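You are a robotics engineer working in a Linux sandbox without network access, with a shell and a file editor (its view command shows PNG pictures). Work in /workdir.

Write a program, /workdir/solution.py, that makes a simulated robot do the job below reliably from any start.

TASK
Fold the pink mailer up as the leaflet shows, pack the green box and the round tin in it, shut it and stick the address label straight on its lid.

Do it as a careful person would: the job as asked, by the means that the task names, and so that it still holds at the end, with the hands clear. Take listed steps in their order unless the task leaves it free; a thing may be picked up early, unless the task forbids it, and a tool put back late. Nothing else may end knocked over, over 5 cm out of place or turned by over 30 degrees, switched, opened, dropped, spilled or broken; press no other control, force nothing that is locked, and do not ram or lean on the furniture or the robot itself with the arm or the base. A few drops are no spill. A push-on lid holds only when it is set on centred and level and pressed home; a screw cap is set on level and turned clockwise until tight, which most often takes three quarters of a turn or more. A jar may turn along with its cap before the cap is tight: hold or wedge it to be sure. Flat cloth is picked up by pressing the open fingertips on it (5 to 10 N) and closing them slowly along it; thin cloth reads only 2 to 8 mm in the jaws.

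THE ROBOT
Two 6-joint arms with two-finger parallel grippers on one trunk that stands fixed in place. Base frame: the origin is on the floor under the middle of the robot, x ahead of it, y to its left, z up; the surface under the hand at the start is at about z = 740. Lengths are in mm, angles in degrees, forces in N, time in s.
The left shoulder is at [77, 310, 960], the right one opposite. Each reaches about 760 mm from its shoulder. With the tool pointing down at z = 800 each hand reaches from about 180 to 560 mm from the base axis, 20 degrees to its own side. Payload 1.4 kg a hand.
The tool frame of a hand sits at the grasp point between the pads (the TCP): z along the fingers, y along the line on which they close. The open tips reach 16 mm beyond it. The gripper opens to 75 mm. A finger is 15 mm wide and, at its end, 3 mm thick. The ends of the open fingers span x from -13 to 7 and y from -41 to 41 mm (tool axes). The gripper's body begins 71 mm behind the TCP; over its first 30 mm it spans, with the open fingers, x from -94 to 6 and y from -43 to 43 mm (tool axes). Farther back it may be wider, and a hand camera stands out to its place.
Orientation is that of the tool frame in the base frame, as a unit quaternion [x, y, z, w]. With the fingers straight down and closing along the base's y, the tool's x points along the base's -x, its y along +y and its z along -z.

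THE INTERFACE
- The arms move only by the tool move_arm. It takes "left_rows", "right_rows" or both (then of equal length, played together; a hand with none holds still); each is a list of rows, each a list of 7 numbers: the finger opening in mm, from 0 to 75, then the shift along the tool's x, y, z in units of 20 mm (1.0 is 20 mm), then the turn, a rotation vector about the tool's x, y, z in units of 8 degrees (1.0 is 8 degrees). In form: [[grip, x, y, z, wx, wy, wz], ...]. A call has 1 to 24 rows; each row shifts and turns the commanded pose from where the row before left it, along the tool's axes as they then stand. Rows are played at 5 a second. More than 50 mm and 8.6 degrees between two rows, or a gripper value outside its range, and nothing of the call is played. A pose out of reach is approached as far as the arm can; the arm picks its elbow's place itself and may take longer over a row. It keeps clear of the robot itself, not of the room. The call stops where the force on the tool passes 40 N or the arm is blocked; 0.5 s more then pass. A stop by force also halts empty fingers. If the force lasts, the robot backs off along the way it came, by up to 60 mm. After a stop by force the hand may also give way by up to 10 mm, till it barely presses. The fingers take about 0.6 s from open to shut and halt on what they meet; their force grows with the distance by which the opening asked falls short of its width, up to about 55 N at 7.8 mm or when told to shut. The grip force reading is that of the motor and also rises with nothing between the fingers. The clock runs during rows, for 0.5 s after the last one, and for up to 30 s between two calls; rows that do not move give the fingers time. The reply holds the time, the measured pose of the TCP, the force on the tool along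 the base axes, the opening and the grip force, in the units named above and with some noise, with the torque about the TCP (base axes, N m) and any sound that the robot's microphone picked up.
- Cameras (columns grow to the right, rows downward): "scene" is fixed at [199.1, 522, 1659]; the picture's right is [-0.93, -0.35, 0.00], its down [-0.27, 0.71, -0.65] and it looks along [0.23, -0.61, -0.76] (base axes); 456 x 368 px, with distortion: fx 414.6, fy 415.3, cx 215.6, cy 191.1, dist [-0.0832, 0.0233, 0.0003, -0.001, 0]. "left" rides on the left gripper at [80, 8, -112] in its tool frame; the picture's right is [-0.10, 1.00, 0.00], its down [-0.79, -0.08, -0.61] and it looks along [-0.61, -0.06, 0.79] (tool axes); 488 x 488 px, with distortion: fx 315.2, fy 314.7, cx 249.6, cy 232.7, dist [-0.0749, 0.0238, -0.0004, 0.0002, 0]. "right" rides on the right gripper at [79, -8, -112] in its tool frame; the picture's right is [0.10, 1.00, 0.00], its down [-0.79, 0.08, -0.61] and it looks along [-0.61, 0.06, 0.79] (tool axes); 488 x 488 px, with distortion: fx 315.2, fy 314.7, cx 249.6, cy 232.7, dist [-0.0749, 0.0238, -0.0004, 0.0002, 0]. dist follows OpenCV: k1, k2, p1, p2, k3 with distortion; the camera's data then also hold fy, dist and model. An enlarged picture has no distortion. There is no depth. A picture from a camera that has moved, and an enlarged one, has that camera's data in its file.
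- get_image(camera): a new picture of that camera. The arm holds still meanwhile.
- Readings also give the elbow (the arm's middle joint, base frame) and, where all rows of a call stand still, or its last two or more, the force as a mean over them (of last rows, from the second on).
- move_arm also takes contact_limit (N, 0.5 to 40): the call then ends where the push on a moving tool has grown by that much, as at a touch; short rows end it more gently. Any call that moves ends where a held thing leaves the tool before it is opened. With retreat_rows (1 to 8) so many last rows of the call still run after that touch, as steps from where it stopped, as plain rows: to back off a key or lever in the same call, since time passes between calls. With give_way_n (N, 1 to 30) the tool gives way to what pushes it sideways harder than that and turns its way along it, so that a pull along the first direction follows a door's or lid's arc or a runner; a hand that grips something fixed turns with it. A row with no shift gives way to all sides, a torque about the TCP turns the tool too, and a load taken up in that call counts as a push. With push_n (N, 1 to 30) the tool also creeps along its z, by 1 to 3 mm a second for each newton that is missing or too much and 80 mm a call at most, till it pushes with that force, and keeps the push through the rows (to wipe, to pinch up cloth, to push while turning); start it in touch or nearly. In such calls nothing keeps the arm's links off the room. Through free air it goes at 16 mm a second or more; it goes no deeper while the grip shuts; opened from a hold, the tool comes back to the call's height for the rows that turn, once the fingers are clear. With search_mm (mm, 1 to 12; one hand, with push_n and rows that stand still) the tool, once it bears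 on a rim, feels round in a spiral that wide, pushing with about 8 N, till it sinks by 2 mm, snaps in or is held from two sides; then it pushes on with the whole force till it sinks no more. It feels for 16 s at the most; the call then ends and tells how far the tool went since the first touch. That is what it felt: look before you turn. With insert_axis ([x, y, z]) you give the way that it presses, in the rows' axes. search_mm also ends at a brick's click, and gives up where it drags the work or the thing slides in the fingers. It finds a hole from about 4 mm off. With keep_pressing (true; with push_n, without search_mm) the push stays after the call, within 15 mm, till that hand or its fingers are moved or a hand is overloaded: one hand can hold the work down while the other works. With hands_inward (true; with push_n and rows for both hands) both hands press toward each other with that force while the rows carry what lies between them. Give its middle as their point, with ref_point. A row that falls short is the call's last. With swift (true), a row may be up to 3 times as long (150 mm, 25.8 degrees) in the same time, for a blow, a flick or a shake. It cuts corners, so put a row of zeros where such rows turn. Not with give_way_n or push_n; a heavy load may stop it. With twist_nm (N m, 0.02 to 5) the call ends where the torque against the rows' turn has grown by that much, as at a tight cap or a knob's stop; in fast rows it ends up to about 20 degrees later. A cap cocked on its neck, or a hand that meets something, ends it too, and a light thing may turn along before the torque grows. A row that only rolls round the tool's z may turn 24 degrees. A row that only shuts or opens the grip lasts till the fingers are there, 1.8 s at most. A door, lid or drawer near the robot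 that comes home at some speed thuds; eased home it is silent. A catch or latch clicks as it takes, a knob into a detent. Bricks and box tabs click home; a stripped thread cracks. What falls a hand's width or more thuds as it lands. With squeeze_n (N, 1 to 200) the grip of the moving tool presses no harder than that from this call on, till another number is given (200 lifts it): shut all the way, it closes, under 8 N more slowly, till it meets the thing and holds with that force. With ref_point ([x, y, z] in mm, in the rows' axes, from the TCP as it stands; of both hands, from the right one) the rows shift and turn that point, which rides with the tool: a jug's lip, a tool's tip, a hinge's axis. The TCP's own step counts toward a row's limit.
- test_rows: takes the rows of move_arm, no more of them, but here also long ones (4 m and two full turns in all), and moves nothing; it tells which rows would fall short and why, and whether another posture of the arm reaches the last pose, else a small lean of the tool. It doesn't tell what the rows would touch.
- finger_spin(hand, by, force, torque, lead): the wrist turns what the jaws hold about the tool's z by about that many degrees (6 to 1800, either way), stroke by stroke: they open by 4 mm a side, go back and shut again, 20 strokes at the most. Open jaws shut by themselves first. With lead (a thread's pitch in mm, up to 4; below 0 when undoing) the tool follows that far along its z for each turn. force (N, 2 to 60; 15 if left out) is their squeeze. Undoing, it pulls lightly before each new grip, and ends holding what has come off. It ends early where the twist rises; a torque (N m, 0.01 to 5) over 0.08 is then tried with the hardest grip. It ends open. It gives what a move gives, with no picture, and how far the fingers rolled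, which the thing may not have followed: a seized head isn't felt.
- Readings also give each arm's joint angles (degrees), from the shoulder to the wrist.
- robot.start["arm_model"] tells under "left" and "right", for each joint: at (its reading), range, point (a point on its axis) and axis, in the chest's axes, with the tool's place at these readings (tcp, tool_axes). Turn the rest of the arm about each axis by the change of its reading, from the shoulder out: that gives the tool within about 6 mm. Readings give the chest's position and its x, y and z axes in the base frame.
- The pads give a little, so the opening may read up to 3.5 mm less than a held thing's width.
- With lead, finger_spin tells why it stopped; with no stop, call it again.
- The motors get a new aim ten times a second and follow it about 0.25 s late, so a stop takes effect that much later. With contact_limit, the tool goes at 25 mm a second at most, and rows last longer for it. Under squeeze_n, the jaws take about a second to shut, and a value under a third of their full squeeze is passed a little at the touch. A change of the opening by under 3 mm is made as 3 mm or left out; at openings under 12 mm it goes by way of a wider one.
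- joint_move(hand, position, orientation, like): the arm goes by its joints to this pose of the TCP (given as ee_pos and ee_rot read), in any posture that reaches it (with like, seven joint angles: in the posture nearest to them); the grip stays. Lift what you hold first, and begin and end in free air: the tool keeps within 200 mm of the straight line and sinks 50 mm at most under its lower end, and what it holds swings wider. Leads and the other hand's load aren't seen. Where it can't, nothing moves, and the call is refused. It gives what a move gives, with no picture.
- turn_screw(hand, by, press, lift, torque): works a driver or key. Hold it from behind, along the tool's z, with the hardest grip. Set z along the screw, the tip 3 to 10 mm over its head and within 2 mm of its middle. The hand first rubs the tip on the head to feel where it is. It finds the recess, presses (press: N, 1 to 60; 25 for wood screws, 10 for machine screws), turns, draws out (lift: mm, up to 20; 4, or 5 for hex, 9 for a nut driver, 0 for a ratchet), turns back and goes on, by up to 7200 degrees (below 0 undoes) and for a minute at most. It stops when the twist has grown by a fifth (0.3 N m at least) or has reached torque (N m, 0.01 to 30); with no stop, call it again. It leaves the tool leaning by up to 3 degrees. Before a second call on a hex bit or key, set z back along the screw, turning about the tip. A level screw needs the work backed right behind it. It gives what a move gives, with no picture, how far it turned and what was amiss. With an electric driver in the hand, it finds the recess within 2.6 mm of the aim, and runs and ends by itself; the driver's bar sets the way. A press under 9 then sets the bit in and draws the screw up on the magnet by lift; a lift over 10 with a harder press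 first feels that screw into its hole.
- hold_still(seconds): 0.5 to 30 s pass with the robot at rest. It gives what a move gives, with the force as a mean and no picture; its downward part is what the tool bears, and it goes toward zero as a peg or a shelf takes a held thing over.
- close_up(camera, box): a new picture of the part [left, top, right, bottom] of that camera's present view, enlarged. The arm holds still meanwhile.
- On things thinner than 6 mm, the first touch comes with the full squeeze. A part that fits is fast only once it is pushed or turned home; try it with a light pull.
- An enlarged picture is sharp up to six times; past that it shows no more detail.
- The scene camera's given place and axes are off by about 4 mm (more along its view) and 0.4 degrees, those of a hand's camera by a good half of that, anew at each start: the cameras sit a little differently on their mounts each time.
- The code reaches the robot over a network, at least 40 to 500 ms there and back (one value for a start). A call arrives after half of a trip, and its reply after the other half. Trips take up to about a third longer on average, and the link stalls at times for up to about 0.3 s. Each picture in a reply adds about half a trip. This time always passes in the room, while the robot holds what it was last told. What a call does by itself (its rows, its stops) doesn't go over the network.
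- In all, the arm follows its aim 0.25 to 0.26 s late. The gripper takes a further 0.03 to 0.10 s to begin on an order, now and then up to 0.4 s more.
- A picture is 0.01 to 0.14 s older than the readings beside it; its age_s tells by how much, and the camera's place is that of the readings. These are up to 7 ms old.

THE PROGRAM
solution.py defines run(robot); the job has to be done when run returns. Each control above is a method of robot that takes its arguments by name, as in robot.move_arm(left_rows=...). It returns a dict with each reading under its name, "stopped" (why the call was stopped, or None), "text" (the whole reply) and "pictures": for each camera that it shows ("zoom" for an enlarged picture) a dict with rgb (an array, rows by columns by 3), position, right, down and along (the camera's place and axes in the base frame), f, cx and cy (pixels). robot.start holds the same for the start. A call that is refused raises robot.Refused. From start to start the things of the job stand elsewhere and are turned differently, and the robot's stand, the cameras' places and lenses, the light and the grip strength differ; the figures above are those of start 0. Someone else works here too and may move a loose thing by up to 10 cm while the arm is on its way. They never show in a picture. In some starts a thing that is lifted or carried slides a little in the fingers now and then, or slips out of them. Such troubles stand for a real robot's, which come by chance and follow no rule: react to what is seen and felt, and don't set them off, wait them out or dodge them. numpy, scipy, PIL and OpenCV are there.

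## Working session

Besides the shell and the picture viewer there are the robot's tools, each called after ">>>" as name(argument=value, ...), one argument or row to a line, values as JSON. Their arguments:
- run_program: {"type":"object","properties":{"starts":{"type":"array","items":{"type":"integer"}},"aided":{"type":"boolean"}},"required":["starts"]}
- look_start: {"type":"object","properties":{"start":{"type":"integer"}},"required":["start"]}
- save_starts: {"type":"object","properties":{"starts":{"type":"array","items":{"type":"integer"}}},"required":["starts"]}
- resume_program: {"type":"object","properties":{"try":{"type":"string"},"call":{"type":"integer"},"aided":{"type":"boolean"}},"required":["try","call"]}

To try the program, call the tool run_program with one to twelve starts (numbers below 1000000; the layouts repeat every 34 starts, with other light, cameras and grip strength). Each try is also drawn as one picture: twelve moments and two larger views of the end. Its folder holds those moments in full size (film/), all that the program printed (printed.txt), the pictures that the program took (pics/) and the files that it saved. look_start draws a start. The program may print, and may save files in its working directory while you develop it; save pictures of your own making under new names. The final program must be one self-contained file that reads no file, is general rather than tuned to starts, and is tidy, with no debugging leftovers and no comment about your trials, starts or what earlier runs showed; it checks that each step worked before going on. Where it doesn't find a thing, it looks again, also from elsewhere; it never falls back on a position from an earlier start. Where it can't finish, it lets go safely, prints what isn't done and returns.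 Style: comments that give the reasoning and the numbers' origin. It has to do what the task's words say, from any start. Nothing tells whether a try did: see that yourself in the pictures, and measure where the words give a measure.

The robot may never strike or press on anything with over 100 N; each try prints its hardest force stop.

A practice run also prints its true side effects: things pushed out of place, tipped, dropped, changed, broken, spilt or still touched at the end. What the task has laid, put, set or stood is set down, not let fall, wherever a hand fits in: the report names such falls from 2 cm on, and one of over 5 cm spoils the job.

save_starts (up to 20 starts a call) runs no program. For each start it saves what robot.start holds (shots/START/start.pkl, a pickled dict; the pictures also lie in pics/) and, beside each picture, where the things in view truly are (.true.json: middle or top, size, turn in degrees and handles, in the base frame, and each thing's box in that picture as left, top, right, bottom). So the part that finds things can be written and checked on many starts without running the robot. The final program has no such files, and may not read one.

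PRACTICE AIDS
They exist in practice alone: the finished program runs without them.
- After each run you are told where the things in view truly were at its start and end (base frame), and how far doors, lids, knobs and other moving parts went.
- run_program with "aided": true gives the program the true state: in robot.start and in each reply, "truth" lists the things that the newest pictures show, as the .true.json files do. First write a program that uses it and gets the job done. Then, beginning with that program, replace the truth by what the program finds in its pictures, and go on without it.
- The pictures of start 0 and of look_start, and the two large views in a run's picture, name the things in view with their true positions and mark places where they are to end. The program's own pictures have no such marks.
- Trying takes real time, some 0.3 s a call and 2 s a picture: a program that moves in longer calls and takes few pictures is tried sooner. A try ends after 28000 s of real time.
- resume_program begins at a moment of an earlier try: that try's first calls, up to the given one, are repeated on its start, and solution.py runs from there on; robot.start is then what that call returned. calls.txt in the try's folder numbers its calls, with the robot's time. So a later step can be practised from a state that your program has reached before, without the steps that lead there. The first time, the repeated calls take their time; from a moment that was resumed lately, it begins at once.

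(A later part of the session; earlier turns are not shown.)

```bash
cd /workdir && cat src/k_job.py
```

```text
# ---------------------------------------------------------------------------- the job

def overbent(back):
    return on_lid(back, 0, press=4, bend=np.interp(back, [70, 140], [180, 340]))


def at_ease(angle):
    """The lid held at this angle with its own crease giving 20 degrees: then nothing pushes the base along."""
    return on_lid(angle - 20, 0, angle)


def back_needs(side, back):
    down, leaning = pinch(20, 3)
    holds = [on_base("back", 18)] + ([down.off(0, 0, 45), down, leaning[-1]] if back < 10 else [])
    work = [under_lid(max(back, 12), 0, 142, 14), under_lid(max(back, 12)), under_lid(max(back, 45)), on_lid(79, 0, 85)]
    return [(OTHER[side], at) for at in holds] + [(side, at) for at in work]


def overbend_needs(side, angle):
    return [(OTHER[side], on_base("lid", 14))] + [(side, at) for at in (at_ease(angle), overbent(100), overbent(140))]


def pressing_front(force):
    at = before_front(136, 0)
    return touch(at.tip - at.grip / 2 * at.R[:, 1], at.R, at.grip, -1, force * along(-65))


def front_needs(side):
    holds = [on_lid(62, 0).off(0, 0, 36), on_lid(62, 0), on_base("front", 22)]
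    work = [before_front(30, 0).off(-28, 0, 0, out=out) for out in (50, 0)] + [pressing_front(28)]
    return [(OTHER[side], at) for at in holds] + [(side, at) for at in work]


def ear_needs(side, mailer):
    work = [behind_flap(ear, mailer, angle, 2) for ear in ("back ear", "front ear") for angle in (0, 140)]
    return [(OTHER[side], on_front(0, 5))] + [(side, at) for at in work + [at.off(0, 35, 25) for at in work[::2]]]


UNDER_FLAP = under_side(11, 121, 24, 48, 56, pitch=15)


def beside_lid(back, lid):
    """The way in from the side to the leaning lid."""
    astride = on_lid(back, 60, lid).but(R=held(90, 45, -2)).off(8, 0, 0)
    return [astride.off(0, 80, 25), astride]


def side_needs(side, mailer):
    work = [UNDER_FLAP.off(0, 38, 4), UNDER_FLAP, on_side(28, 70, 0, 4), on_side(90, 0, 0, -3, 19), ROLL_UP[1], ROLL_UP[-1], ROLL_IN[3], on_roll(21, 0, 12)]
    holds = [on_front(0, 5)] + (beside_lid(68, 68) + [on_lid(92, 0, press=7)] if mailer.folds["back"] < 82 else [])
    return [(OTHER[side], at) for at in holds] + [(side, at) for at in work]


def in_box(name, z, grip, pitch):
    """The green box goes in across the middle and is pushed back; the tin goes in before it."""
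    return At((2, 0, z), held(90, pitch, 6), grip) if name == "green box" else At((-18, 0, z), held(180, pitch), grip)


def pack_needs():
    return [("left", in_box(name, z, 60, pitch)) for name, pitch in zip(LOOSE, (0, 20)) for z in (5, 100)]


def on_top(u, v, z=0.0, press=0.0, grip=26):
    return At((u, v, LID_TOP + z), held(90, 6), grip, (0, 0, -press))


LID_TOP = 58.5
TUCK_PITCH = {"left": 30, "right": 15}  # the left hand only holds the tuck, and reaches farther when tipped


def shut_needs():
    wings = [behind_flap("wing", None, angle, 3) for angle in (0, 152)]
    right = [on_tuck(74, 0, 6, 1), SHUTTING[0][-1], SHUTTING[2][-1], SHUTTING[-1][-1], at_label(13, LID_TOP + 3, 0), at_label(-20, LID_TOP + 14, 12)]
    both = [(side, at) for side in SIDES for at in wings + [wings[0].off(0, 35, 22), on_tuck(0, 0, 6, pitch=TUCK_PITCH[side])]]
    return both + [("right", at) for at in right] + [("left", on_top(18, 0, press=8))]


class Job(Planner):
    TRIES = 4

    def __init__(self, robot):
        super().__init__(robot)
        self.holds = dict.fromkeys(SIDES)

    def at(self, side, at):
        return at.into(side, self.mailer.origin, self.mailer.yaw)

    def move(self, side, way, speed=120, **options):
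        """Plays a way that is given for the left hand in the mailer's axes."""
        self.go(side, [self.at(side, at) for at in way], speed, **options)

    def reach(self, side, way, speed=120, **options):
        """Like move, but from wherever the hand is."""
        self.travel(side, self.at(side, way[0]))
        self.move(side, way[1:], speed, **options)

    def fold(self, side, name):
        return self.mailer.folds[name if name in PANELS else f"{side} {name}"]

    def expect(self, side, folds):
        self.mailer = self.mailer.folded({name if name in PANELS else f"{side} {name}": angle for name, angle in folds.items()})

    def look(self, side, az=125):
        self.face(side, self.mailer.at(20, 0, 30), az, 15, distance=400)
        self.measure([self.hands.view(side)])

    # ------------------------------------------------------------------------ holding

    def let_go(self, side):
        if self.holds[side]:
            here = self.hands.goal[side]
            wide = here.grip if here.grip > 20 else 36
            leaving = [here.off(0, 0, 10, out=20, grip=wide), here.off(0, 0, 15, out=80, grip=wide)]
            if self.holds[side] == "tuck":
                leaving = [here.off(*self.mailer.R @ [0, 62 * SIGN[side], 18], grip=wide)]
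            self.go(side, [here.off(), here.off(grip=wide)] + leaving, squeeze_n=200)
            self.holds[side] = None

    def hold_base(self, side, at):
        self.let_go(side)
        self.reach(side, [at.off(0, 0, 25, out=50), at.off(0, 0, 14)])
        self.holds[side] = "base"
        self.move(side, [at.off(0, 0, -1), at], 40)

    def hold_front(self, side):
        if self.holds[side] != "front":
            self.let_go(side)
            angle = min(self.fold(side, "front"), 90) - 2
            self.reach(side, [on_front(30, 0, angle).off(out=75), on_front(30, 0, angle)])
            self.holds[side] = "front"
            self.move(side, [on_front(20, 0, angle), on_front(0, 0, angle), on_front(0, 5), on_front(0, 5)], squeeze_n=200)
            self.expect(side, {"front": 88})
            if not 0.8 < self.hands.width(side) < 5:
                raise Failed("the front wall is not in the jaws")

    def hold_lid(self, side):
        """Takes the lid from the side, and draws it nearly upright."""
        self.let_go(side)
        back = min(self.fold(side, "back"), 84)
        self.reach(side, beside_lid(back, back + self.fold(side, "lid")))
        self.holds[side] = "lid"
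        self.move(side, [on_lid(min(back + 6, 90), 30).but(R=held(90, 45, -6))] + [on_lid(min(back + 14, 90), 0)] * 2, squeeze_n=200)
        if not 0.8 < self.hands.width(side) < 5:
            raise Failed("the lid is not in the jaws")

    def hold_tuck(self, side):
        if self.holds[side] != "tuck":
            self.let_go(side)
            holding = on_tuck(0, 0, 6, pitch=TUCK_PITCH[side])
            astride = At((self.mailer.spot("tuck", 251, 26) - self.mailer.origin) @ self.mailer.R, holding.R, 40)
            self.reach(side, [astride.off(0, 62, 14), astride])
            self.holds[side] = "tuck"
            self.move(side, [astride.but(grip=0)] * 3 + [holding], squeeze_n=200)
            self.expect(side, {"lid": 90 - self.fold(side, "back"), "tuck": 0})
            if not 0.8 < self.hands.width(side) < 5:
                raise Failed("the tuck flap is not in the jaws")

    def stand_by(self, side):
        """Takes a hand out of the other one's way."""
        self.let_go(side)
        if SIGN[side] * (self.hands.goal[side].tip - self.mailer.origin) @ self.mailer.R[:, 1] < 190:
            self.face(side, self.mailer.at(0, SIGN[side] * 160, 0), 120, 15)

    # ------------------------------------------------------------------------ making room

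    def find(self, name):
        """Looks at a thing from near by, and all round the bench if it is not where it was seen last."""
        side, last = "right" if name == "label" else "left", self.bench.blocks.get(name)
        targets = [vec(x, SIGN[side] * y, TABLE) for x, y in ((470, 260), (600, 200), (330, 300), (560, 380), (450, 100), (380, 450))]
        targets = ([last.centre] if last else []) + targets
        for _ in range(10):
            if not targets:
                break
            target = targets.pop(0)
            self.face(side, target, 170, 12, distance=330)
            view = self.hands.view(side)
            block = spot(view, colour_masks(view, self.table[side]), name)
            if block and block.misfit < 1.5:
                self.bench.note(name, block)
                if norm(block.centre - target) < 40:
                    return block
                targets.insert(0, block.centre)
        raise Failed(f"the {name} is nowhere to be seen")

    def slide(self, name, room):
        if any(self.holds.values()):
            self.recover()
        self.stand_by("right")
        block = self.find(name)
        at, shift = self.best_slide(name, room)
        self.travel("left", at.off(0, 0, 40))
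        self.go("left", [at.off(0, 0, 10)])
        self.go("left", [at.off(), at], 40)
        # The soft arm trails by about a centimetre under the thing's friction.
        shift = shift + 8 * unit(shift)
        self.go("left", [at.but(tip=at.tip + shift)], 70)
        here = self.hands.pose("left")[0]
        self.go("left", [at.but(tip=here).off(0, 0, 8), at.but(tip=here).off(0, 0, 50)])
        block.centre[:2] = here[:2]
        self.find(name)

    def choose(self, options, first=None):
        """Of several ways to do a piece of work, {hand: needs}, the best one and the place for it;
        `first` tells what each needs where the mailer is now. Loose things in the way are slid aside."""
        def best(skip):
            plans = [(side, *self.best_place(needs, skip)) for side, needs in options.items()]
            return min([(cost + self.cost_here(first[side] if first else [], skip), side, place) for side, place, cost in plans])

        for _ in range(3):
            cost, side, place = best(())
            if cost < 40:
                break
            freed, other, there = best(LOOSE)
            if freed > cost - 25:
                break
            room = self.room(there, options[other])
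            self.slide(min((name for name in LOOSE if name in self.bench.blocks), key=lambda name: self.bench.blocks[name].gap(room)), room)
        return side, place

    def lay_out(self):
        """Gives the hand that is to lift the lid. If neither can where the blank lies, it is dragged.
        The fingertips slip on it a little, so that may take several goes."""
        for _ in range(4):
            options = {side: back_needs(side, self.fold(side, "back")) for side in SIDES}
            cost, side = min((self.cost_here(needs), side) for side, needs in options.items())
            if cost < 45:
                break
            hold = on_base("back", 10)
            side, place = self.choose(options, {side: [(OTHER[side], hold)] for side in SIDES})
            if norm(place - self.mailer.place) > 1:
                holder = OTHER[side]
                self.stand_by(side)
                self.hold_base(holder, hold)
                start, goal = self.at(holder, hold), hold.into(holder, *level(place))
                drag = 2 * unit(goal.tip - start.tip)
                self.go(holder, [start.but(push=start.push + drag)])
                self.haul(holder, goal.but(push=goal.push + drag), 60, 5)
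                self.mailer = self.mailer.placed(*(0.85 * place + 0.15 * self.mailer.place))
                self.let_go(holder)
                self.look(holder)
        return side

    def shift(self, side, hold, place):
        """Moves the mailer, which the hand holds in this way, just clear of the table. Tells whether it did."""
        if norm(place - self.mailer.place) < 1:
            return False
        self.move(side, [hold.off(0, 0, 2)])
        self.mailer = self.mailer.placed(*place)
        self.move(side, [hold.off(0, 0, 2)] * 3, 80)
        return True

    def carry(self, side, needs):
        """The hand takes the front wall, and carries the mailer to where the work can be done."""
        place = self.choose({side: needs})[1]
        self.stand_by(OTHER[side])
        self.hold_front(side)
        if self.shift(side, on_front(0), place):
            self.move(side, [on_front(0, 5)])

    # ------------------------------------------------------------------------ folding

    def pinch_up(self, side):
        """The bite holds only if the outer fingertip stands right on the table, so the hand's tilt is varied."""
        for tilt in (1.5, 3, 0, 4.5):
            down, leaning = pinch(20, tilt)
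            self.reach(side, [down.off(0, 0, 45), down.off(0, 0, 28)], squeeze_n=200)
            self.move(side, [down.off(0, 0, 14)], 40)
            self.holds[side] = "edge"
            self.move(side, [down.off(0, 0, 2), down], 40)
            self.move(side, [down.but(grip=grip) for grip in (68, 62, 62)])
            self.move(side, leaning, 40)
            self.peek()
            if self.hands.reply[side + "_grip_force"] > 2:
                return
            self.let_go(side)
            self.look(side, 110)
        raise Failed("the blank's edge slips out of the jaws")

    def lift_lid(self, side, angle):
        """One hand gets a finger under the lid, raises it to this angle, and takes hold of it."""
        holder, start = OTHER[side], min(max(self.fold(side, "back"), 12), angle - 12)
        beside = under_lid(start, 0, 142, 14)
        self.reach(side, [beside.off(0, 10, 50), beside])
        if self.fold(side, "back") < 10:
            self.pinch_up(holder)
        self.holds[side] = "lid"
        self.move(side, [beside, under_lid(start, 0, 100, 12), under_lid(start, 0, 60, 8)], 80)
        if self.holds[holder]:
            self.go(holder, [self.hands.goal[holder].but(grip=66)] * 2)
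        self.hold_base(holder, on_base("back", 18))
        self.peek()
        self.move(side, [under_lid(back) for back in np.r_[np.arange(start, angle - 9, 4), angle - 8]], 60)
        self.peek()
        holding = on_lid(angle - 6, 0, angle, bend=150)
        self.move(side, [holding.off(-10, 0, 0, grip=20)] + [holding] * 3, 60)
        if not 0.8 < self.hands.width(side) < 5:
            raise Failed("the lid is not in the jaws")

    def raise_back(self):
        side = self.lay_out()
        holder = OTHER[side]
        self.let_go(holder)
        self.look(holder, 110)
        # The lower the lid is taken, the farther it stays from the holder's wrist.
        angle = next((angle for angle in (70, 78) if self.cost_here([(side, on_lid(angle - 6, 0, angle)), (side, at_ease(angle))]) < 35), 85)
        self.lift_lid(side, angle)
        self.move(side, [at_ease(angle)], 60)
        self.expect(side, {"back": angle - 20, "lid": 20})
        self.stand_by(holder)
        place = self.choose({side: overbend_needs(side, angle)})[1]
        if not self.holds[side]:
            return
        if self.shift(side, at_ease(angle).off(0, 0, 3), place):
            self.look(holder)
        self.peek()
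        self.hold_base(holder, on_base("lid", 14))
        self.move(side, [overbent(back) for back in np.r_[np.arange(angle, 135, 10), 140]], 80)
        self.hands.wait(12)
        self.peek()
        resting = on_lid(76, 0, max(angle, 78))
        self.move(side, [on_lid(back, 0, press=2, bend=4 * (back - 70)) for back in (125, 110, 95)] + [resting], 80)
        self.move(side, [resting.but(grip=50)] * 2 + [resting.off(0, 80, 25, grip=50)])
        self.holds[side] = None
        self.let_go(holder)
        self.expect(side, {"back": 72, "lid": 0})
        self.look(side, 110)

    def raise_front(self):
        back, lid, front = (self.mailer.folds[name] for name in ("back", "lid", "front"))
        side, place = self.choose({side: front_needs(side) for side in SIDES},
                                  {side: [(OTHER[side], at) for at in beside_lid(back, back + lid)] for side in SIDES})
        holder, start = OTHER[side], max(front, 30)
        self.stand_by(side)
        self.hold_lid(holder)
        # Lifted by its lid, the mailer sags by some 5 degrees; a finger then fits under the front wall.
        level_hold = on_lid(back - 3, 0, back + lid - 6)
        lifted = level_hold.off(0, 0, max(36 - 57.5 * sind(front), 3))
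        self.move(holder, [on_lid(82, 0).off(0, 0, 15)], 80)
        self.mailer = self.mailer.placed(*place)
        self.move(holder, [lifted] * 2, 80)
        self.peek()
        clear = before_front(start, 0).off(-np.interp(start, [30, 55], [28, 7]), 0, 0)
        self.reach(side, [clear.off(out=50), clear, before_front(start, 0, 1)], 80)
        self.holds[side] = "edge"
        self.move(holder, [level_hold, level_hold.but(grip=50)], 60)
        self.peek()
        self.hold_base(holder, on_base("front", 22))
        self.peek()

        def against(angle):
            return before_front(angle, np.interp(angle, [30, 50, 90, 135], [2.5, 4, 5, 6]))

        self.move(side, [against(angle) for angle in np.arange(start, 134, 5)] + [against(136)], 60)
        self.peek()
        self.move(side, [pressing_front(force) for force in (12, 20, 28, 28)])
        self.hands.wait(10)
        self.peek()
        leaving = [before_front(angle, 0) for angle in (95, 80, 70)]
        self.move(side, [against(angle) for angle in (136, 125, 110)] + leaving + [leaving[-1].off(0, 0, 50)], 60)
        self.holds[side] = None
        self.expect(side, {"front": 85})
        self.let_go(holder)
        self.look(side, 150)

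    def sweep(self, side, flap, most, force, seconds):
        """Sweeps an ear or a wing inward with the shut fingers."""
        start = max(self.fold(side, flap), 0)
        behind = behind_flap(flap, self.mailer, start, gap=11)
        self.reach(side, [behind.off(0, 35, 70), behind.off(0, 35, 22), behind])
        self.holds[side] = "edge"
        angles = [start + 5] + [angle for angle in np.linspace(15, most, 9) if angle > start + 8]
        self.move(side, [behind_flap(flap, self.mailer, angle, np.interp(angle - start, [0, 30, 135], [0.5, 0.8 * force, force])) for angle in angles], 60)
        self.hands.wait(seconds)
        leaving = [behind_flap(flap, self.mailer, angle) for angle in (120, 100, 80, 65)]
        self.move(side, leaving + [leaving[-1].off(0, 45, 25), leaving[-1].off(0, 60, 75)], 80)
        self.holds[side] = None
        self.expect(side, {flap: 85})

    def fold_ears(self, side):
        self.carry(OTHER[side], ear_needs(side, self.mailer))
        self.look(side)
        for ear, most in (("back ear", 145), ("front ear", 140)):
            if self.fold(side, ear) < 70:
                self.sweep(side, ear, most, 2, 6)
                self.look(side)

    def bend_side(self, side):
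        """Lifts the side flap and bends the two creases of the wall's top."""
        holder = OTHER[side]
        self.carry(holder, side_needs(side, self.mailer))
        self.look(side, 160)
        if self.fold(side, "outer") < 25:
            # With the mailer lifted, a finger fits under the flap.
            held_down = self.hands.goal[holder]
            self.reach(side, [UNDER_FLAP.off(0, 38, 74), UNDER_FLAP.off(0, 38, 4)])
            self.go(holder, [held_down.off(0, 0, 33)])
            self.holds[side] = "edge"
            self.move(side, [UNDER_FLAP], 60)
            self.go(holder, [held_down.off(), held_down], 50)
            self.move(side, [under_side(outer, 121, 24, 46, 44, 1.5) for outer in (20, 32, 44)] + [under_side(45, WALL, -2, 45, 40, 1.5)], 80)
            outer = 45
        else:
            outer = min(self.fold(side, "outer"), 70)
            self.reach(side, [on_side(outer, 0, 44).off(out=85), on_side(outer, 0, 36)], 80)
            self.holds[side] = "edge"
        self.move(side, [on_side(outer, 0, 0)] * 4, squeeze_n=30)
        self.move(side, [on_side(38, 30, 0, 3), on_side(28, 70, 0, 4), on_side(50, 40, 0, -1), on_side(70, 20, 0, -2, 19), on_side(90, 0, 0, -3, 19)], 70)
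        self.move(side, [on_side(70, 15, 0), on_side(50, 28, 0), on_side(50, 28, 30), on_side(50, 28, 30).off(out=75)], squeeze_n=200)
        self.holds[side] = None
        self.expect(side, {"outer": 46, "top": 30})
        self.look(side, 160)

    def roll_side(self, side):
        holder = OTHER[side]
        self.carry(holder, side_needs(side, self.mailer))
        # The back ear goes into the wall only with the back wall upright; the first wall then keeps it so.
        if self.fold(side, "back") < 82:
            self.let_go(holder)
            self.look(holder)
            self.hold_lid(holder)
            self.move(holder, [on_lid(92, 0, press=7)], 50)
            self.expect(side, {"back": 90, "lid": 0})
        self.look(side, 160)
        self.reach(side, ROLL_UP, 80)
        self.holds[side] = "wall"
        self.move(side, ROLL_IN[:4], 50)
        self.move(side, ROLL_IN[4:] + [on_roll(16, 0)] * 2, squeeze_n=50)
        # A light grip slides down the walls and takes the inner one's tabs home.
        self.move(side, [on_roll(16, 22), on_roll(26, 22)])
        self.move(side, [on_roll(26, 0)] * 5, squeeze_n=6)
        self.move(side, [on_roll(21, 0, 12)] * 2, 30)
        self.move(side, [on_roll(21, 26), on_roll(90, 26).off(-6, 0, 0)], squeeze_n=200)
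        self.holds[side] = None
        self.expect(side, {"outer": 90, "top": 85, "inner": 95, "back ear": 90, "front ear": 90})
        self.let_go(holder)
        self.look(side, 160)

    # ------------------------------------------------------------------------ packing and shutting

    def pack(self, name):
        if self.best_place(pack_needs())[1] != self.place_costs(self.mailer.place[None], pack_needs(), ())[0]:
            self.carry("right", pack_needs())
        self.stand_by("right")
        self.find(name)
        for _ in range(2):
            if self.best_grip(name)[2] > 45:
                self.slide(name, self.outline(self.mailer.place))
        self.look("left")
        block = self.find(name)
        grip, pitch, _ = self.best_grip(name)
        self.travel("left", grip.off(0, 0, 70))
        self.go("left", [grip.off(0, 0, 26), grip], 80)
        self.go("left", [grip.but(grip=0)] * 5, squeeze_n=15)
        self.holds["left"] = name
        if not 36 < self.hands.width("left") < 47:
            raise Failed(f"the {name} is not in the jaws")
        del self.bench.blocks[name]
        self.go("left", [grip.off(0, 0, 70, grip=0)])
        self.load["left"] = balls((np.outer([-0.5, 0, 0.5], rz(block.yaw)[:, 0]) * (block.size[0] - block.size[1]) + 5 * UP) @ grip.R + TIP * UP, 24)
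        self.reach("left", [in_box(name, 105, 0, pitch), in_box(name, 30, 0, pitch), in_box(name, 7, 0, pitch)], 80)
        self.load["left"] = np.zeros((0, 4))
        if self.hands.width("left") < 36:
            raise Failed(f"the {name} slipped out")
        self.move("left", [in_box(name, 7, 56, pitch)] * 3 + [in_box(name, 32, 56, pitch)], squeeze_n=200)
        if name == "green box":
            stick = At((-28, 0, 10), held(90), 0)
            self.move("left", [in_box(name, 32, 0, pitch), stick.off(0, 0, 22), stick])
            self.move("left", [At((5, 0, 10), held(90, 0, 8), 0, (2, 0, 0))], 60)
            self.move("left", [stick.off(18, 0, 2), stick.off(18, 0, 90)])
        else:
            self.move("left", [in_box(name, 100, 56, pitch)])
        self.holds["left"] = None
        self.packed.add(name)
        self.look("left")

    def fold_wing(self, side):
        holder = OTHER[side]
        if self.holds[holder] != "tuck":
            self.stand_by(side)
            self.look(holder)
            self.hold_tuck(holder)
        self.look(side)
        self.sweep(side, "wing", 152, 3, 4)
        self.look(side)

    def bend_tuck(self):
        self.stand_by("left")
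        self.hold_tuck("right")
        self.move("right", [on_tuck(tuck, 0, 6, min(tuck / 16, 1)) for tuck in (8, 16, 30, 45, 60, 74)], 60)
        self.hands.wait(4)
        self.move("right", [on_tuck(60, 0, 3, 0.5), on_tuck(45, 0), on_tuck(45, 30), on_tuck(45, 30).off(out=40)], 80)
        self.holds["right"] = None
        self.expect("right", {"tuck": 43})
        self.look("right", 110)

    def shut(self):
        self.stand_by("left")
        lid, tuck = self.fold("right", "lid") + self.fold("right", "back") - 90, self.fold("right", "tuck")
        self.reach("right", [over_ridge(lid, tuck, 5, 60).off(0, 0, 30), over_ridge(lid, tuck, 2, 60).off(0, 0, 4)], 80)
        self.holds["right"] = "ridge"
        for way in SHUTTING:
            self.move("right", way, 40)
        self.hands.wait(3)
        self.move("right", [SHUTTING[-1][-1].off(0, 0, z) for z in (0, 25, 70)], 60)
        self.holds["right"] = None
        self.expect("right", {"lid": 90, "tuck": 90, "left wing": 90, "right wing": 90})
        self.look("right", 110)

    def stick_label(self):
        self.stand_by("left")
        label = self.find("label")

        def at_feeder(depth, z, grip, lean):
            return at_label(depth, z, grip, lean).into("right", label.centre, label.yaw)

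        def on_mailer(depth, z, grip, lean=60):
            return at_label(depth + 1, LID_TOP + z, grip, lean)

        # The flatter the hand lies the less it bends the label, but the nearer its wrist comes to the stand.
        lean = min((60, 52, 45, 40), key=lambda lean: self.strain("right", at_feeder(-22, 2, 30, lean), ("label", "feeder")) - lean / 2)
        self.travel("right", at_feeder(-24, 25, 30, lean))
        self.go("right", [at_feeder(-22, 2, 30, lean), at_feeder(12, 2, 30, lean)], 60)
        self.go("right", [at_feeder(12, 3, grip, lean) for grip in (15, 0, 0)], squeeze_n=200)
        self.go("right", [at_feeder(8, 25, 0, lean), at_feeder(-5, 70, 0, lean)], 50)
        self.reach("right", [on_mailer(12, 85, 0), on_mailer(25, 50, 0), on_mailer(24, 38, 0)], 50)
        self.move("right", [on_mailer(17, 22, 0), on_mailer(13, 8, 0), on_mailer(12, 3, 0)], 40)
        # The glue holds on to the lower finger, so the other hand keeps the label down while that one leaves.
        self.reach("left", [on_top(18, 50, 80), on_top(18, 0, 25)])
        self.move("left", [on_top(18, 0), on_top(18, 0, press=8)], 40)
        self.move("right", [on_mailer(15, 8, 12)] * 3, 40)
        self.move("right", [on_mailer(4, 9, 12), on_mailer(-8, 10, 12), on_mailer(-20, 14, 12), on_mailer(-25, 50, 12, 50)], 30)
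        self.stand_by("right")
        for v in (0, 19, -19):
            self.move("left", [on_top(18, v, 12), on_top(22, v), on_top(22, v, press=4), on_top(-22, v, press=4), on_top(-22, v), on_top(-22, v, 12)], 60)
        self.move("left", [on_top(-10, 0, 70)])
        self.labelled = True
        self.look("left")

    # ------------------------------------------------------------------------ all of it

    def look_round(self):
        sights = self.learn_arms()[0]
        views = [view for view, _ in sights]
        self.table = {side: table_colour([view for view in views if view.side == side]) for side in SIDES}
        for side in SIDES:
            for x, y, az, pitch in ((560, 250, 165, 22), (430, 330, 180, 5)):
                self.face(side, vec(x, SIGN[side] * y, TABLE), az, pitch, distance=400)
                views.append(self.hands.view(side))
        masks = [colour_masks(view, self.table[view.side]) for view in views]
        things = {}
        for name in THINGS:
            found = [block for block in (spot(view, mask, name) for view, mask in zip(views, masks)) if block]
            if found:
                things[name] = min(found, key=lambda block: block.misfit + block.range / 300)
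        self.bench = survey(views, masks, self.mailer, things)
        self.packed, self.labelled = set(), False

    def insist(self, what, done, attempt, *args):
        """Tries a step until the pictures show it done."""
        for _ in range(self.TRIES):
            if done():
                return
            try:
                attempt(*args)
            except Failed as why:
                print(f"{what}: {why}")
                self.recover()
        if not done():
            raise Failed(what)

    def recover(self):
        for side in SIDES:
            with suppress(Failed):
                self.let_go(side)
            self.holds[side], self.load[side] = None, np.zeros((0, 4))
        self.stand_by("right")
        self.look("left")

    def steps(self):
        fold = self.fold
        yield "raising the back wall", lambda: fold("left", "back") > 55, self.raise_back
        yield "raising the front wall", lambda: fold("left", "front") > 78, self.raise_front
        for side in SIDES:
            yield f"folding the {side} ears in", lambda: min(fold(side, "back ear"), fold(side, "front ear")) >= 70, self.fold_ears, side
        for side in SIDES[::-1]:
            yield f"bending the {side} flap", lambda: fold(side, "outer") > 30 and fold(side, "top") + fold(side, "inner") > 12, self.bend_side, side
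            yield f"rolling the {side} wall", lambda: fold(side, "outer") > 82, self.roll_side, side
        for name in LOOSE:
            yield f"packing the {name}", lambda: name in self.packed, self.pack, name
        yield "placing the mailer", lambda: self.ready, self.make_ready
        for side in SIDES[::-1]:
            yield f"folding the {side} wing in", lambda: fold(side, "wing") > 82, self.fold_wing, side
        yield "bending the tuck flap", lambda: fold("right", "tuck") > 35, self.bend_tuck
        yield "shutting the lid", lambda: fold("right", "back") + fold("right", "lid") > 174, self.shut
        yield "sticking the label on", lambda: self.labelled, self.stick_label

    ready = False

    def make_ready(self):
        self.carry("right", shut_needs())
        self.let_go("right")
        self.ready = True
```

```bash
cd /workdir && cat src/d_see.py src/z_dev.py
```

```text
# ---------------------------------------------------------------------------- seeing

def sample(image, pixels, outside=0.0):
    return map_coordinates(image, np.moveaxis(pixels[..., ::-1], -1, 0), order=1, cval=outside)


def pick(mask, pixels):
    """The mask's values at the nearest pixels; 0 outside the picture."""
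    k = (pixels + 1.5).clip(0, np.array(mask.shape[::-1]) + 1).astype(int)
    return np.pad(mask, 1)[k[..., 1], k[..., 0]]


class View:
    """A picture, the place of its camera, and the robot's spheres that may hide things in it."""

    def __init__(self, picture, robot):
        self.rgb = np.asarray(picture["rgb"])
        self.eye = np.array(picture["position"], float)
        self.R = Rotation.from_matrix(np.array([picture[k] for k in ("right", "down", "along")]).T).as_matrix()
        self.focal = vec(picture["f"], picture.get("fy", picture["f"]))
        self.middle = vec(picture["cx"], picture["cy"])
        self.dist = np.array(picture.get("dist", np.zeros(5)), float)
        self.robot = robot
        # Red plus blue over green tells the board from the table, the wall and white paper
        # in any light: it reads 0.19 to 0.35 of red plus green on the board and under 0.06 on those.
        # In an overexposed picture red cannot pass 255, which leaves less of the difference.
        r, g, b = cv2.split(cv2.GaussianBlur(self.rgb.astype(np.float32), (0, 0), 0.7))
        self.tint = r + b - 2 * g
        room = 0.62 * np.maximum(255 - g, 9)
        self.pink = (self.tint > np.minimum(0.115 * (r + g), room)) & (r - g > np.minimum(18, room)) & (b > 0.8 * g)
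        # The gripper, the stand and the feeder are nearly black, and may hide the board's edge.
        dark = cv2.erode(((np.maximum(r, g) < 85) & ~self.pink).astype(np.uint8), np.ones((5, 5)))
        self.dark = cv2.dilate(dark, np.ones((13, 13))) > 0
        # What a pixel says for the mailer being there: 1 if it is pink, 0 if the robot may be in the way.
        hidden = self.dark.astype(np.uint8)
        for pixel, depth, radius in zip(self.project(robot[:, :3]), (robot[:, :3] - self.eye) @ self.R[:, 2], robot[:, 3]):
            if depth > 25:
                cv2.circle(hidden, pixel.astype(int).tolist(), int(self.focal[0] * (radius + 4) / depth), 1, -1)
        self.votes = np.where(self.pink, 1, hidden.astype(np.int8) - 1).astype(np.int8)
        self.border = self.tree = None

    def project(self, points):
        d = (points - self.eye) @ self.R
        xy = (d[..., :2] / np.maximum(d[..., 2:], 1e-3)).clip(-1.5, 1.5)
        k1, k2, p1, p2, _ = self.dist
        r2 = (xy ** 2).sum(-1, keepdims=True)
        xy = xy * (1 + k1 * r2 + k2 * r2 ** 2 + 2 * (xy @ [p2, p1])[..., None]) + r2 * [p2, p1]
        return xy * self.focal + self.middle

    def onto(self, pixels, z):
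        """The points at height z that these pixels show."""
        xy = cv2.undistortPoints(((pixels - self.middle) / self.focal).reshape(-1, 1, 2), np.eye(3), self.dist)
        rays = np.c_[xy[:, 0], np.ones(len(xy))] @ self.R.T
        return self.eye + rays * (z - self.eye[2]) / np.minimum(rays[:, 2:], -1e-3)

    def within(self, pixels):
        return ((pixels > 3) & (pixels < np.array(self.rgb.shape[1::-1]) - 4)).all(-1)

    def sees(self, points, margin=5):
        """Which points are in the picture, and not behind the robot or within margin of its outline."""
        rays, centres = points - self.eye, self.robot[:, :3] - self.eye
        along = unit(rays) @ centres.T
        near = (centres ** 2).sum(1) - along ** 2 < (self.robot[:, 3] + margin * np.minimum(along / 200, 1)) ** 2
        pixels = self.project(points)
        return self.within(pixels) & ~pick(self.dark, pixels) & ~(near & (along > 25) & (along < norm(rays)[:, None] + 5)).any(1)

    def contour(self):
        """The border of the pink, to a part of a pixel: points and ways out of it."""
        if self.border is None:
            mask = self.pink.astype(np.uint8)
            pixels = np.argwhere((mask > cv2.erode(mask, cv2.getStructuringElement(cv2.MORPH_CROSS, (3, 3)))) & ~self.dark)[:, ::-1]
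            soft = cv2.GaussianBlur(mask.astype(np.float32), (0, 0), 1.3)
            ways = -unit(np.stack([cv2.Sobel(soft, -1, *d)[pixels[:, 1], pixels[:, 0]] for d in ((1, 0), (0, 1))], -1))
            steps = np.arange(-2.5, 3.6, 0.5)
            profile = sample(self.tint, pixels[:, None] + steps[:, None] * ways[:, None])
            fall = profile[:, :-2] - profile[:, 2:]
            weight = np.maximum(fall - 0.5 * fall.max(1, keepdims=True), 1e-6)
            points = pixels + (weight @ steps[1:-1] / weight.sum(1))[:, None] * ways
            self.border = np.vstack([points, [-1e3, -1e3]]), np.vstack([ways, [1, 0]])
        return self.border

    def agreement(self, mailer):
        """How well this state of the mailer explains the picture, counted in edge points that are found;
        30 pixels of its outline filled with pink count for as much."""
        shape = np.zeros(self.votes.shape, np.int8)
        for corners in self.project(CORNERS @ inverse(mailer.turns) + mailer.shifts[:, None]):
            cv2.fillConvexPoly(shape, np.round(corners * 4).astype(np.int32), 1, shift=2)
        if self.tree is None:
            self.tree = cKDTree(np.hstack(self.contour()) * [1, 1, 4, 4])
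        points, ways, _ = mailer.edges(self.eye)
        pixels = self.project(points)
        far = self.tree.query(np.c_[pixels, 4 * unit(self.project(points + ways) - pixels)], distance_upper_bound=9)[0]
        seen = self.within(pixels) & ~pick(self.dark, pixels) & (pick(self.votes, pixels) | (far < 3) != 0)
        return (shape * self.votes).sum() / 30 + (1.4 * np.exp(-(far[seen] / 4) ** 2) - 0.4).sum()


def search(views, mailer, places):
    """Of these places (x, y, yaw), the one where the most of the mailer falls on pink."""
    local = (mailer.points("face") - mailer.origin) @ mailer.R
    points = local @ inverse(rz(places[:, 2])) + np.c_[places[:, :2], np.full(len(places), mailer.origin[2])][:, None]
    score = np.zeros(len(places))
    for view in views:
        score += pick(np.where(view.votes < 0, -2, view.votes), view.project(points)).sum(1)  # a miss counts double
    return mailer.placed(*places[score.argmax()])


def around(place, reach, step, swing, turn_step):
    shifts = np.arange(-reach, reach + 0.1, step)
    return place + grid(shifts, shifts, np.arange(-swing, swing + 0.1, turn_step))


def fit(views, guess, loose=None, free=(8, 8, 0.3, 0.1, 0.1, 4), gates=(12, 9, 6, 4, 3, 2, 1.5)):
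    """Moves the model until its edges lie on those in the pictures. `free` is how far the guess may
    be off (shift, then turn, along x, y, z), `loose` the same for named creases; edges are matched
    within the gates (mm). The result has `support`, the share of its visible edges that was found,
    `found`, their number, and `doubt`, the covariance of the pose and those creases."""
    loose = loose or {}
    prior = 1 / np.r_[free, list(loose.values())] ** 2
    moves = np.array([[name in panel.line for name in loose] for panel in PANELS.values()]).reshape(len(PANELS), -1)
    x, mailer = np.zeros(len(prior)), guess
    for gate in gates:
        normal, pull, misses, owners = np.diag(prior), -prior * x, [], []
        for view in views:
            points, ways, owner = mailer.edges(view.eye)
            keep = view.sees(points)
            points, ways, owner = points[keep], ways[keep], owner[keep]
            pixels = view.project(points)
            step = view.project(points + ways) - pixels
            scale, (border, border_ways) = norm(step), view.contour()
            # Nearest in place and direction: a quarter turn counts like twice the gate.
            weight = 1.4 * gate * (np.median(scale) if len(scale) else 1)
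            far, nearest = cKDTree(np.c_[border, weight * border_ways]).query(np.c_[pixels, weight * unit(step)])
            slope = np.stack([((view.project(points + d) - pixels) * border_ways[nearest]).sum(1) for d in np.eye(3)], -1)
            slope = np.maximum((slope * ways).sum(1), 0.3 * scale)
            miss = ((border[nearest] - pixels) * border_ways[nearest]).sum(1) / slope
            miss = np.where(far < 1.6 * gate * scale + 1.5, miss, 99)
            columns = [ways, np.radians(cross(points - mailer.origin, ways))]
            for k, name in enumerate(loose):
                R, t = mailer.frames[name]
                lever = cross(points - R @ PANELS[name].hinge - t, ways) @ (R @ PANELS[name].axis)
                columns.append(np.radians(lever * moves[owner, k])[:, None])
            J = np.hstack(columns)
            trust = np.maximum(1 - (miss / (1.6 * gate)) ** 2, 0) ** 2 / (0.7 + gate / 4) ** 2
            normal, pull = normal + (J.T * trust) @ J, pull + J.T @ (trust * miss)
            misses.append(miss)
            owners.append(owner)
        x = x + np.linalg.solve(normal, pull)
        mailer = Mailer(guess.origin + x[:3], turn(x[3:6]) @ guess.R,
                        guess.folds | {name: guess.folds[name] + d for name, d in zip(loose, x[6:])})
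    found, owners = np.abs(np.concatenate(misses)) < 1.6, np.concatenate(owners)
    mailer.found, mailer.support, mailer.doubt = found.sum(), found.sum() / max(len(found), 1), np.linalg.inv(normal)
    mailer.confirmed = {name for k, name in enumerate(PANELS) if found[owners == k].sum() >= max(5, 0.6 * (owners == k).sum())}
    return mailer


ROLLED = {"outer": 90, "top": 82, "inner": 97, "back ear": 89, "front ear": 89}
RANGES = {"back": (0, 110, 6), "lid": (-18, 100, 6), "tuck": (-10, 125, 10), "front": (0, 110, 7), "ear": (-50, 115, 10),
          "wing": (-10, 115, 10), "outer": (0, 90, 8), "top": (0, 90, 12), "inner": (0, 100, 12)}
SIDE_STATES = ((0, 0, 0), (20, 0, 0), (44, 24, 0), (44, 50, 0), (48, 52, 63), (68, 54, 70), (84, 56, 76), (90, 82, 97))


def rolled(mailer, side):
    return mailer.folds[side + " outer"] > 82 and mailer.folds[side + " top"] + mailer.folds[side + " inner"] > 165


def free_creases(mailer):
    """A rolled wall is rigid, and holds its ears."""
    fixed = [f"{side} {name}" for side in SIDES if rolled(mailer, side) for name in ROLLED]
    return [name for name in PANELS if name not in fixed + ["base"]]


def refold(views, mailer, confirmed):
    """Tries each crease whose panel was not found where expected at all angles it may have. A change
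    must be worth 6 edge points, so a panel that does not show is left as it is."""
    def agreement(state):
        return sum(view.agreement(state) for view in views)

    def attempt(changes):
        nonlocal mailer, best
        score, state = max(((agreement(state), state) for state in map(mailer.folded, changes)), key=lambda pair: pair[0])
        if score > best + 6:
            mailer, best = state, score

    best = agreement(mailer)
    for side in SIDES:
        names = [f"{side} {name}" for name in ("outer", "top", "inner")]
        if names[2] not in confirmed:
            attempt([dict(zip(names, state)) for state in SIDE_STATES])
    for name in free_creases(mailer):
        if name.replace("top", "inner") not in confirmed or name == "back" and "lid" not in confirmed:
            first, last, step = RANGES[name.split()[-1]]
            attempt([{name: angle} for angle in range(first, last + 1, step)])
            if name == "back":  # the wall alone, the lid keeping its direction
                attempt([{"back": mailer.folds["back"] + d, "lid": mailer.folds["lid"] - d} for d in range(-30, 31, 6)])
    return mailer


def recognise(views, expected, tilt):
    """The state of the mailer that explains the views best. The search starts close round the
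    expected one, and widens to a hand's breadth and more while too few edges are found."""
    def refine(guess, gates):
        loose = {name: 3 if name in ("lid", "tuck") else 6 for name in free_creases(guess)}
        return fit(views, guess, loose, (10, 10, tilt, tilt, tilt, 4), gates)

    results = []
    for places in (around(expected.place, 24, 6, 6, 3), expected.place[None], around(expected.place, 64, 8, 16, 4),
                   around(expected.place, 144, 12, 36, 6)):
        guess = search(views, expected, places)
        state = refine(guess, (9, 6, 4, 3, 2))
        for _ in range(3):
            # What was not found goes back to its expected angle, lest it stay on an edge that is not its own.
            kept = state.folded({name: guess.folds[name] for name in PANELS if not any(name in PANELS[k].line for k in state.confirmed)})
            guess = refold(views, kept, state.confirmed)
            state = refine(guess, (6, 4, 3, 2, 1.5) if guess is not kept else (2, 1.5))
            if guess is kept:
                break
        results.append((sum(view.agreement(state) for view in views), len(results), state))
        if max(results)[2].support > 0.75:
            break
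    return max(results)[2]


# ---------------------------------------------------------------- development aids
import pickle, os, sys, time, glob, traceback, json
np.set_printoptions(precision=1, suppress=True, linewidth=220)
_log = open('log.txt', 'w', buffering=1)
def log(*a): _log.write(' '.join(map(str, a)) + '\n')
NAMES = {'front':'front wall','back':'back wall','lid':'lid','tuck':'tuck flap'}
SHORT = {'front':'F','back':'B','lid':'lid','tuck':'tuck'}
for _s in SIDES:
    for _a,_b,_k in (('front ear','front ear','fe'),('back ear','back ear','be'),('outer','outer wall','o'),('top','wall top','t'),('inner','inner wall','i'),('wing','lid wing','w')):
        NAMES[f'{_s} {_a}'] = f'{_s} {_b}'; SHORT[f'{_s} {_a}'] = _s[0].upper()+_k
class Dev: fresh = set(); moved = 0; job = None; truth = {}; n = 0; gauge = None; t = 0; shots = 0
def true_place():
    m = Dev.truth.get('pink mailer')
    return None if m is None else gauged(vec(*m['centre'][:2], m['yaw'] + 90))
def gauged(p):
    if Dev.gauge is None: return p
    a, b = Dev.gauge; d = rz(b[2] - a[2])[:2, :2] @ (p[:2] - a[:2]) + b[:2]
    return vec(*d, p[2] + b[2] - a[2])
def true_folds(): return {k: Dev.truth['pink mailer ' + n]['now'] for k, n in NAMES.items() if 'pink mailer ' + n in Dev.fresh}
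def fold_line(f): return ' '.join(f'{SHORT[k]}={v:.0f}' for k, v in f.items() if k in SHORT and abs(v) > 0.6)
def truth_line():
    m = Dev.truth.get('pink mailer')
    return (f"{true_place()} tilt {m['tilt']} " if m else '') + fold_line(true_folds()) + ' ?' + ','.join(SHORT[k] for k in NAMES if k not in true_folds())
class Counting:
    def __init__(s, robot): s._r = robot; s.start = robot.start; s.Refused = robot.Refused
    def __getattr__(s, k):
        f = getattr(s._r, k)
        def g(**kw):
            try: r = f(**kw)
            except s.Refused as e: log('    ! refused', k, str(e)[:200]); raise
            Dev.n += 1; Dev.t = r.get('t', Dev.t)
            if 't' in r: Dev.moved = Dev.n
            if 't' in r and k not in ('get_image', 'close_up'): Dev.fresh = set()
            if r.get('truth') is not None and r.get('pictures'): Dev.truth.update({t['name']: t for t in r['truth']}); Dev.fresh = Dev.fresh | {t['name'] for t in r['truth']}
            if k in ('move_arm', 'joint_move', 'hold_still'):
                for line in r['text'].split('\n'):
                    if not line.startswith(('t:', 'stops so far', 'left_', 'right_', 'left joints', 'right joints', 'chest')): log('    !', line[:230])
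            return r
        return g
_play = Hands.play
def _logged_play(self, tracks, **options):
    out = _play(self, tracks, **options); m = Dev.job.mailer if Dev.job else None
    o, M = (m.origin, m.R) if m else (np.zeros(3), np.eye(3))
    where = [f.name for f in traceback.extract_stack()[:-1] if f.name not in ('play', 'move', '<module>', 'run', 'main', 'do', '<lambda>', 'go', 'reach', 'insist', 'face', 'dev_run')][-2:]
    for s, tr in tracks.items():
        p, Rr = self.pose(s); a = tr.way[-1]
        log(f"#{Dev.n} {self.reply['t']} {'/'.join(where)} {s[0].upper()}{len(tr.way)} at {M.T@(p-o)} d {M.T@(p-a.tip)} r {M.T@turn_of(Rr@a.R.T)} F {M.T@self.reply[s+'_contact_force']}{' w %.1f' % self.width(s) if a.grip < 74 else ''}", out[1] or '')
        LAGS.append((s, tr.aims[-1], self.joints(s), tr.aims[-1] - tr.aims[max(-2, -len(tr.aims))], norm(a.push), self.trim[s], self.slack[s], where[-1], Dev.n))
    return out
LAGS = []
Hands.play = _logged_play
def scene_shot(j, tag='', half=190, centre=None):
    sc = Dev.scene; d = np.array([sc['right'], sc['down'], sc['along']]) @ ((j.mailer.at(20, 0, 50) if centre is None else centre) - sc['position'])
    x, y, w = sc['cx'] + sc['f']*d[0]/d[2], sc['cy'] + sc['f']*d[1]/d[2], sc['f']*half/d[2]
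    r = j.hands.robot.close_up(camera='scene', box=[max(0,x-w), max(0,y-w*.8), min(455,x+w), min(367,y+w*.8)])
    cv2.imwrite(f'v{Dev.n:03d}{tag}.jpg', r['pictures']['zoom']['rgb'][..., ::-1]); log(f'#{Dev.n}   >> {tag}', truth_line())
def slim(view):
    d = dict(vars(view))
    for k in ('tint', 'pink', 'dark', 'border'): d.pop(k, None)
    return d
def begin(robot, cls):
    Dev.scene = {k: v for k, v in robot.start['pictures']['scene'].items() if k != 'rgb'}
    Dev.truth = {t['name']: t for t in robot.start.get('truth') or []}
    Dev.job = cls(Counting(robot)); return Dev.job

DRY = bool(os.environ.get('DRY'))
class Pk(pickle.Pickler):
    def persistent_id(s, o):
        if isinstance(o, type) and o.__module__ == Job.__module__: return o.__name__
        if isinstance(o, Counting): return 'robot'
def unpk(path, robot):
    class U(pickle.Unpickler):
        def persistent_load(s, k): return robot if k == 'robot' else globals()[k]
    return U(open(path, 'rb')).load()
def thing_truth(name):
    t = Dev.truth.get({'tin': 'round tin', 'label': 'address label'}.get(name, name))
    return None if t is None else vec(*gauged(vec(*t['centre'][:2], t['yaw'] + 90 * (name == 'label'))), t['centre'][2])
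class DevJob(Job):
    cheat = True; extra = False
    def measure(self, views):
        if DRY:
            M_[0] = self.mailer; return
        prior = self.mailer; t0 = time.process_time()
        if not self.cheat or hasattr(Job, 'measure'): Job.measure(self, views)
        got = self.mailer; side = views[0].side
        rec = dict(n=Dev.n, step=Dev.step, views=[slim(v) for v in views], prior=(prior.place, prior.folds), holds=dict(self.holds))
        if Dev.aided:
            if self.extra: rec['more'] = [slim(self.hands.view(OTHER[side])), slim(self.hands.view('scene'))]
            elif len(true_folds()) < len(NAMES): self.hands.robot.get_image(camera='scene')
            tp, tf = true_place(), true_folds(); tp[2] = prior.yaw + wrap(tp[2] - prior.yaw, 180)
            rec['truth'] = tp, tf, Dev.truth['pink mailer']['tilt'], Dev.truth['pink mailer']['centre'][2]
            bad = {SHORT[k]: round(got.folds[k] - v) for k, v in tf.items() if abs(got.folds[k] - v) > 4}
            log(f'#{Dev.n} LOOK {side[0]} true', truth_line(), '| moved', tp - prior.place, '| err', got.place - tp, bad, f'{time.process_time()-t0:.1f}s')
            if self.cheat: self.mailer = Mailer((*tp[:2], TABLE), rz(tp[2]), prior.folds | tf)
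        else: log(f'#{Dev.n} LOOK {side[0]}', got.place, fold_line(got.folds), '| moved', got.place - prior.place, f'sup {got.support:.2f}', f'{time.process_time()-t0:.1f}s')
        rec['got'] = got.place, got.folds
        for v in rec['views'] + rec.get('more', []): v['rgb'] = cv2.imencode('.png', v['rgb'])[1]
        pickle.dump(rec, open(f'look{Dev.n:04d}.pkl', 'wb'))
    def peek(self, tag=''):
        if DRY or not Dev.aided: return
        if tag: return scene_shot(self, tag)
        im = self.hands.robot.get_image(camera='scene')['pictures']['scene']['rgb']; log(f'#{Dev.n}   >>', truth_line())
        sc = Dev.scene; d = np.array([sc['right'], sc['down'], sc['along']]) @ (self.mailer.at(20, 0, 70) - sc['position'])
        x, y = int(np.clip(sc['cx'] + sc['f']*d[0]/d[2], 95, 360)), int(np.clip(sc['cy'] + sc['f']*d[1]/d[2], 85, 282))
        cv2.imwrite(f'v{Dev.n:03d}.jpg', cv2.resize(np.asarray(im)[y-85:y+85, x-95:x+95, ::-1], None, fx=2.5, fy=2.5, interpolation=cv2.INTER_CUBIC))
    def find(self, name):
        if DRY:
            b = self.bench.blocks[name]; self.face('right' if name == 'label' else 'left', b.centre, 170, 12, distance=330); return b
        b = super().find(name); log(f'#{Dev.n} FIND', name, b.centre, round(b.yaw, 1), round(b.misfit, 2), 'true', thing_truth(name)); return b
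    def best_place(self, needs, skip=()):
        t0 = time.process_time(); p, c = super().best_place(needs, skip); log('   PLAN', self.mailer.place, '->', p, f'cost {c:.0f}', skip, f'{time.process_time()-t0:.1f}s'); return p, c
    def best_slide(self, name, room):
        at, shift = super().best_slide(name, room); log('   SLIDE', name, at.tip, shift, at.R[:, 2] * 10); return at, shift
    def best_grip(self, name):
        out = super().best_grip(name); log('   GRIP', name, out[0].R[:, 2] * 10, out[1:]); return out
    def travel(self, side, goal):
        try: super().travel(side, goal)
        except Failed as e:
            q = self.hands.arm[side].solve(goal.tip, goal.R)
            log('   ! travel:', e, 'margin %.0f' % self.hands.arm[side].margin(q), 'gaps', self.gaps(side, q[None], [goal.grip])[0], 'from', self.gaps(side, self.hands.joints(side)[None], [self.hands.width(side)])[0]); raise
    def look_round(self):
        if not DRY:
            super().look_round()
            t = Dev.truth.get('pink mailer')
            if t: Dev.gauge = vec(*t['centre'][:2], t['yaw'] + 90), self.mailer.place
            log('SURVEY', self.mailer.place, 'gauge', Dev.gauge, 'edge', self.bench.edge, {k: (b.centre, round(b.yaw)) for k, b in self.bench.blocks.items()}); return
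        T = Dev.truth; self.mailer = M_[0]; self.packed, self.labelled = set(), False
        for a in self.hands.arm.values(): a.errors = a.errors * 0
        for s in SIDES: self.hands.anchor(s)
        x0 = max(self.mailer.points('rim')[:, 0].max() + 10, 550); C = Bench.CELLS
        self.bench = Bench(np.where((C[:, 0] > x0) & (C[:, 1] > -350) & (C[:, 1] < 40), 20 + 2.2 * (C[:, 0] - x0), 0), min(190, self.mailer.points('rim')[:, 0].min()))
        for k in THINGS:
            t = thing_truth(k); self.bench.note(k, Block((*t[:2], TABLE + THINGS[k][1]), t[2], THINGS[k][0]))
def dev_run(robot, upto=None, cheat=True, extra=False, tries=2):
    resume = robot.start['t'] > 1; Job.TRIES = tries
    if resume:
        key = lambda r: vec(r['t'], *r['left_joint angles'], *r['right_joint angles'])
        cks = [(norm(np.load(f) - key(robot.start)), -os.path.getmtime(f), f[:-4]) for f in glob.glob('/workdir/runs/*/ck*.npy')]
        d, _, path = min(cks); log('RESUME', path, round(d, 1))
        c = Counting(robot); j, d = unpk(path + '.pkl', c); Dev.job = j
        for k, v in d.items(): setattr(Dev, k, v)
        Dev.n = Dev.moved = d.get('moved', Dev.n - 1)
    else:
        j = begin(robot, DevJob); Dev.k = 0; Dev.step = 'survey'
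    Dev.aided = robot.start.get('truth') is not None; j.cheat = cheat and Dev.aided; j.extra = extra
    try:
        if not resume: j.look_round()
        for k, step in enumerate(j.steps()):
            if k < Dev.k: continue
            Dev.k, Dev.step = k, step[0]
            if not DRY: Pk(open(f'ck{k}.pkl', 'wb')).dump((j, {a: getattr(Dev, a) for a in ('k', 'n', 'gauge', 'truth', 'scene', 't', 'step', 'moved')}))
            if not DRY: r = j.hands.reply; np.save(f'ck{k}.npy', vec(r['t'], *r['left_joint angles'], *r['right_joint angles']))
            if k == upto: break
            log(f'#{Dev.n} {Dev.t} ===== ck{k} @{Dev.moved}', step[0]); j.insist(*step)
        log(f'#{Dev.n} {Dev.t} ===== END @{Dev.moved} cpu {time.process_time():.0f}')
    except Failed as e: log('===== FAILED', e); print('FAILED', e)
    except Exception: log(traceback.format_exc()); print(traceback.format_exc()[-300:])
    pickle.dump(LAGS, open('lags.pkl', 'wb'))
_print = print
def print(*a): log('   PRINT', *a); _print(*a)
M_ = [None]
def resumed(robot):
    key = lambda r: vec(r['t'], *r['left_joint angles'], *r['right_joint angles'])
    d, _, path = min((norm(np.load(f) - key(robot.start)), -os.path.getmtime(f), f[:-4]) for f in glob.glob('/workdir/runs/*/ck*.npy'))
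    log('RESUME', path, round(d, 1)); j, d = unpk(path + '.pkl', Counting(robot)); Dev.job = j
    for k, v in d.items(): setattr(Dev, k, v)
    Dev.n = Dev.moved = d.get('moved', Dev.n - 1); Dev.aided = robot.start.get('truth') is not None; j.cheat = Dev.aided
    return j
def tip_shot(j, side, finger=0, half=60, tag=''):
    g = j.hands.width(side) / 2 * finger; x, y = 249.6 + 315 * (g + 8 * (1 if side == 'right' else -1)) / 150, 232.7 - 315 * 0.1
    if not hasattr(Dev, 'mount'): Dev.mount = {}
    if side not in Dev.mount: Dev.mount[side] = j.hands.view(side)
    v = Dev.mount[side]; v.eye, v.R = j.hands.arm[side].camera(j.hands.joints(side), v.mount); p, R = j.hands.pose(side)
    x, y = v.project(p + g * R[:, 1])
    r = j.hands.robot.close_up(camera=side, box=[max(0, x - half), max(0, y - half), min(487, x + half), min(487, y + half)])
    cv2.imwrite(f'v{Dev.n:03d}{tag}.jpg', r['pictures']['zoom']['rgb'][..., ::-1]); log(f'#{Dev.n}   >> {tag}', truth_line())
```

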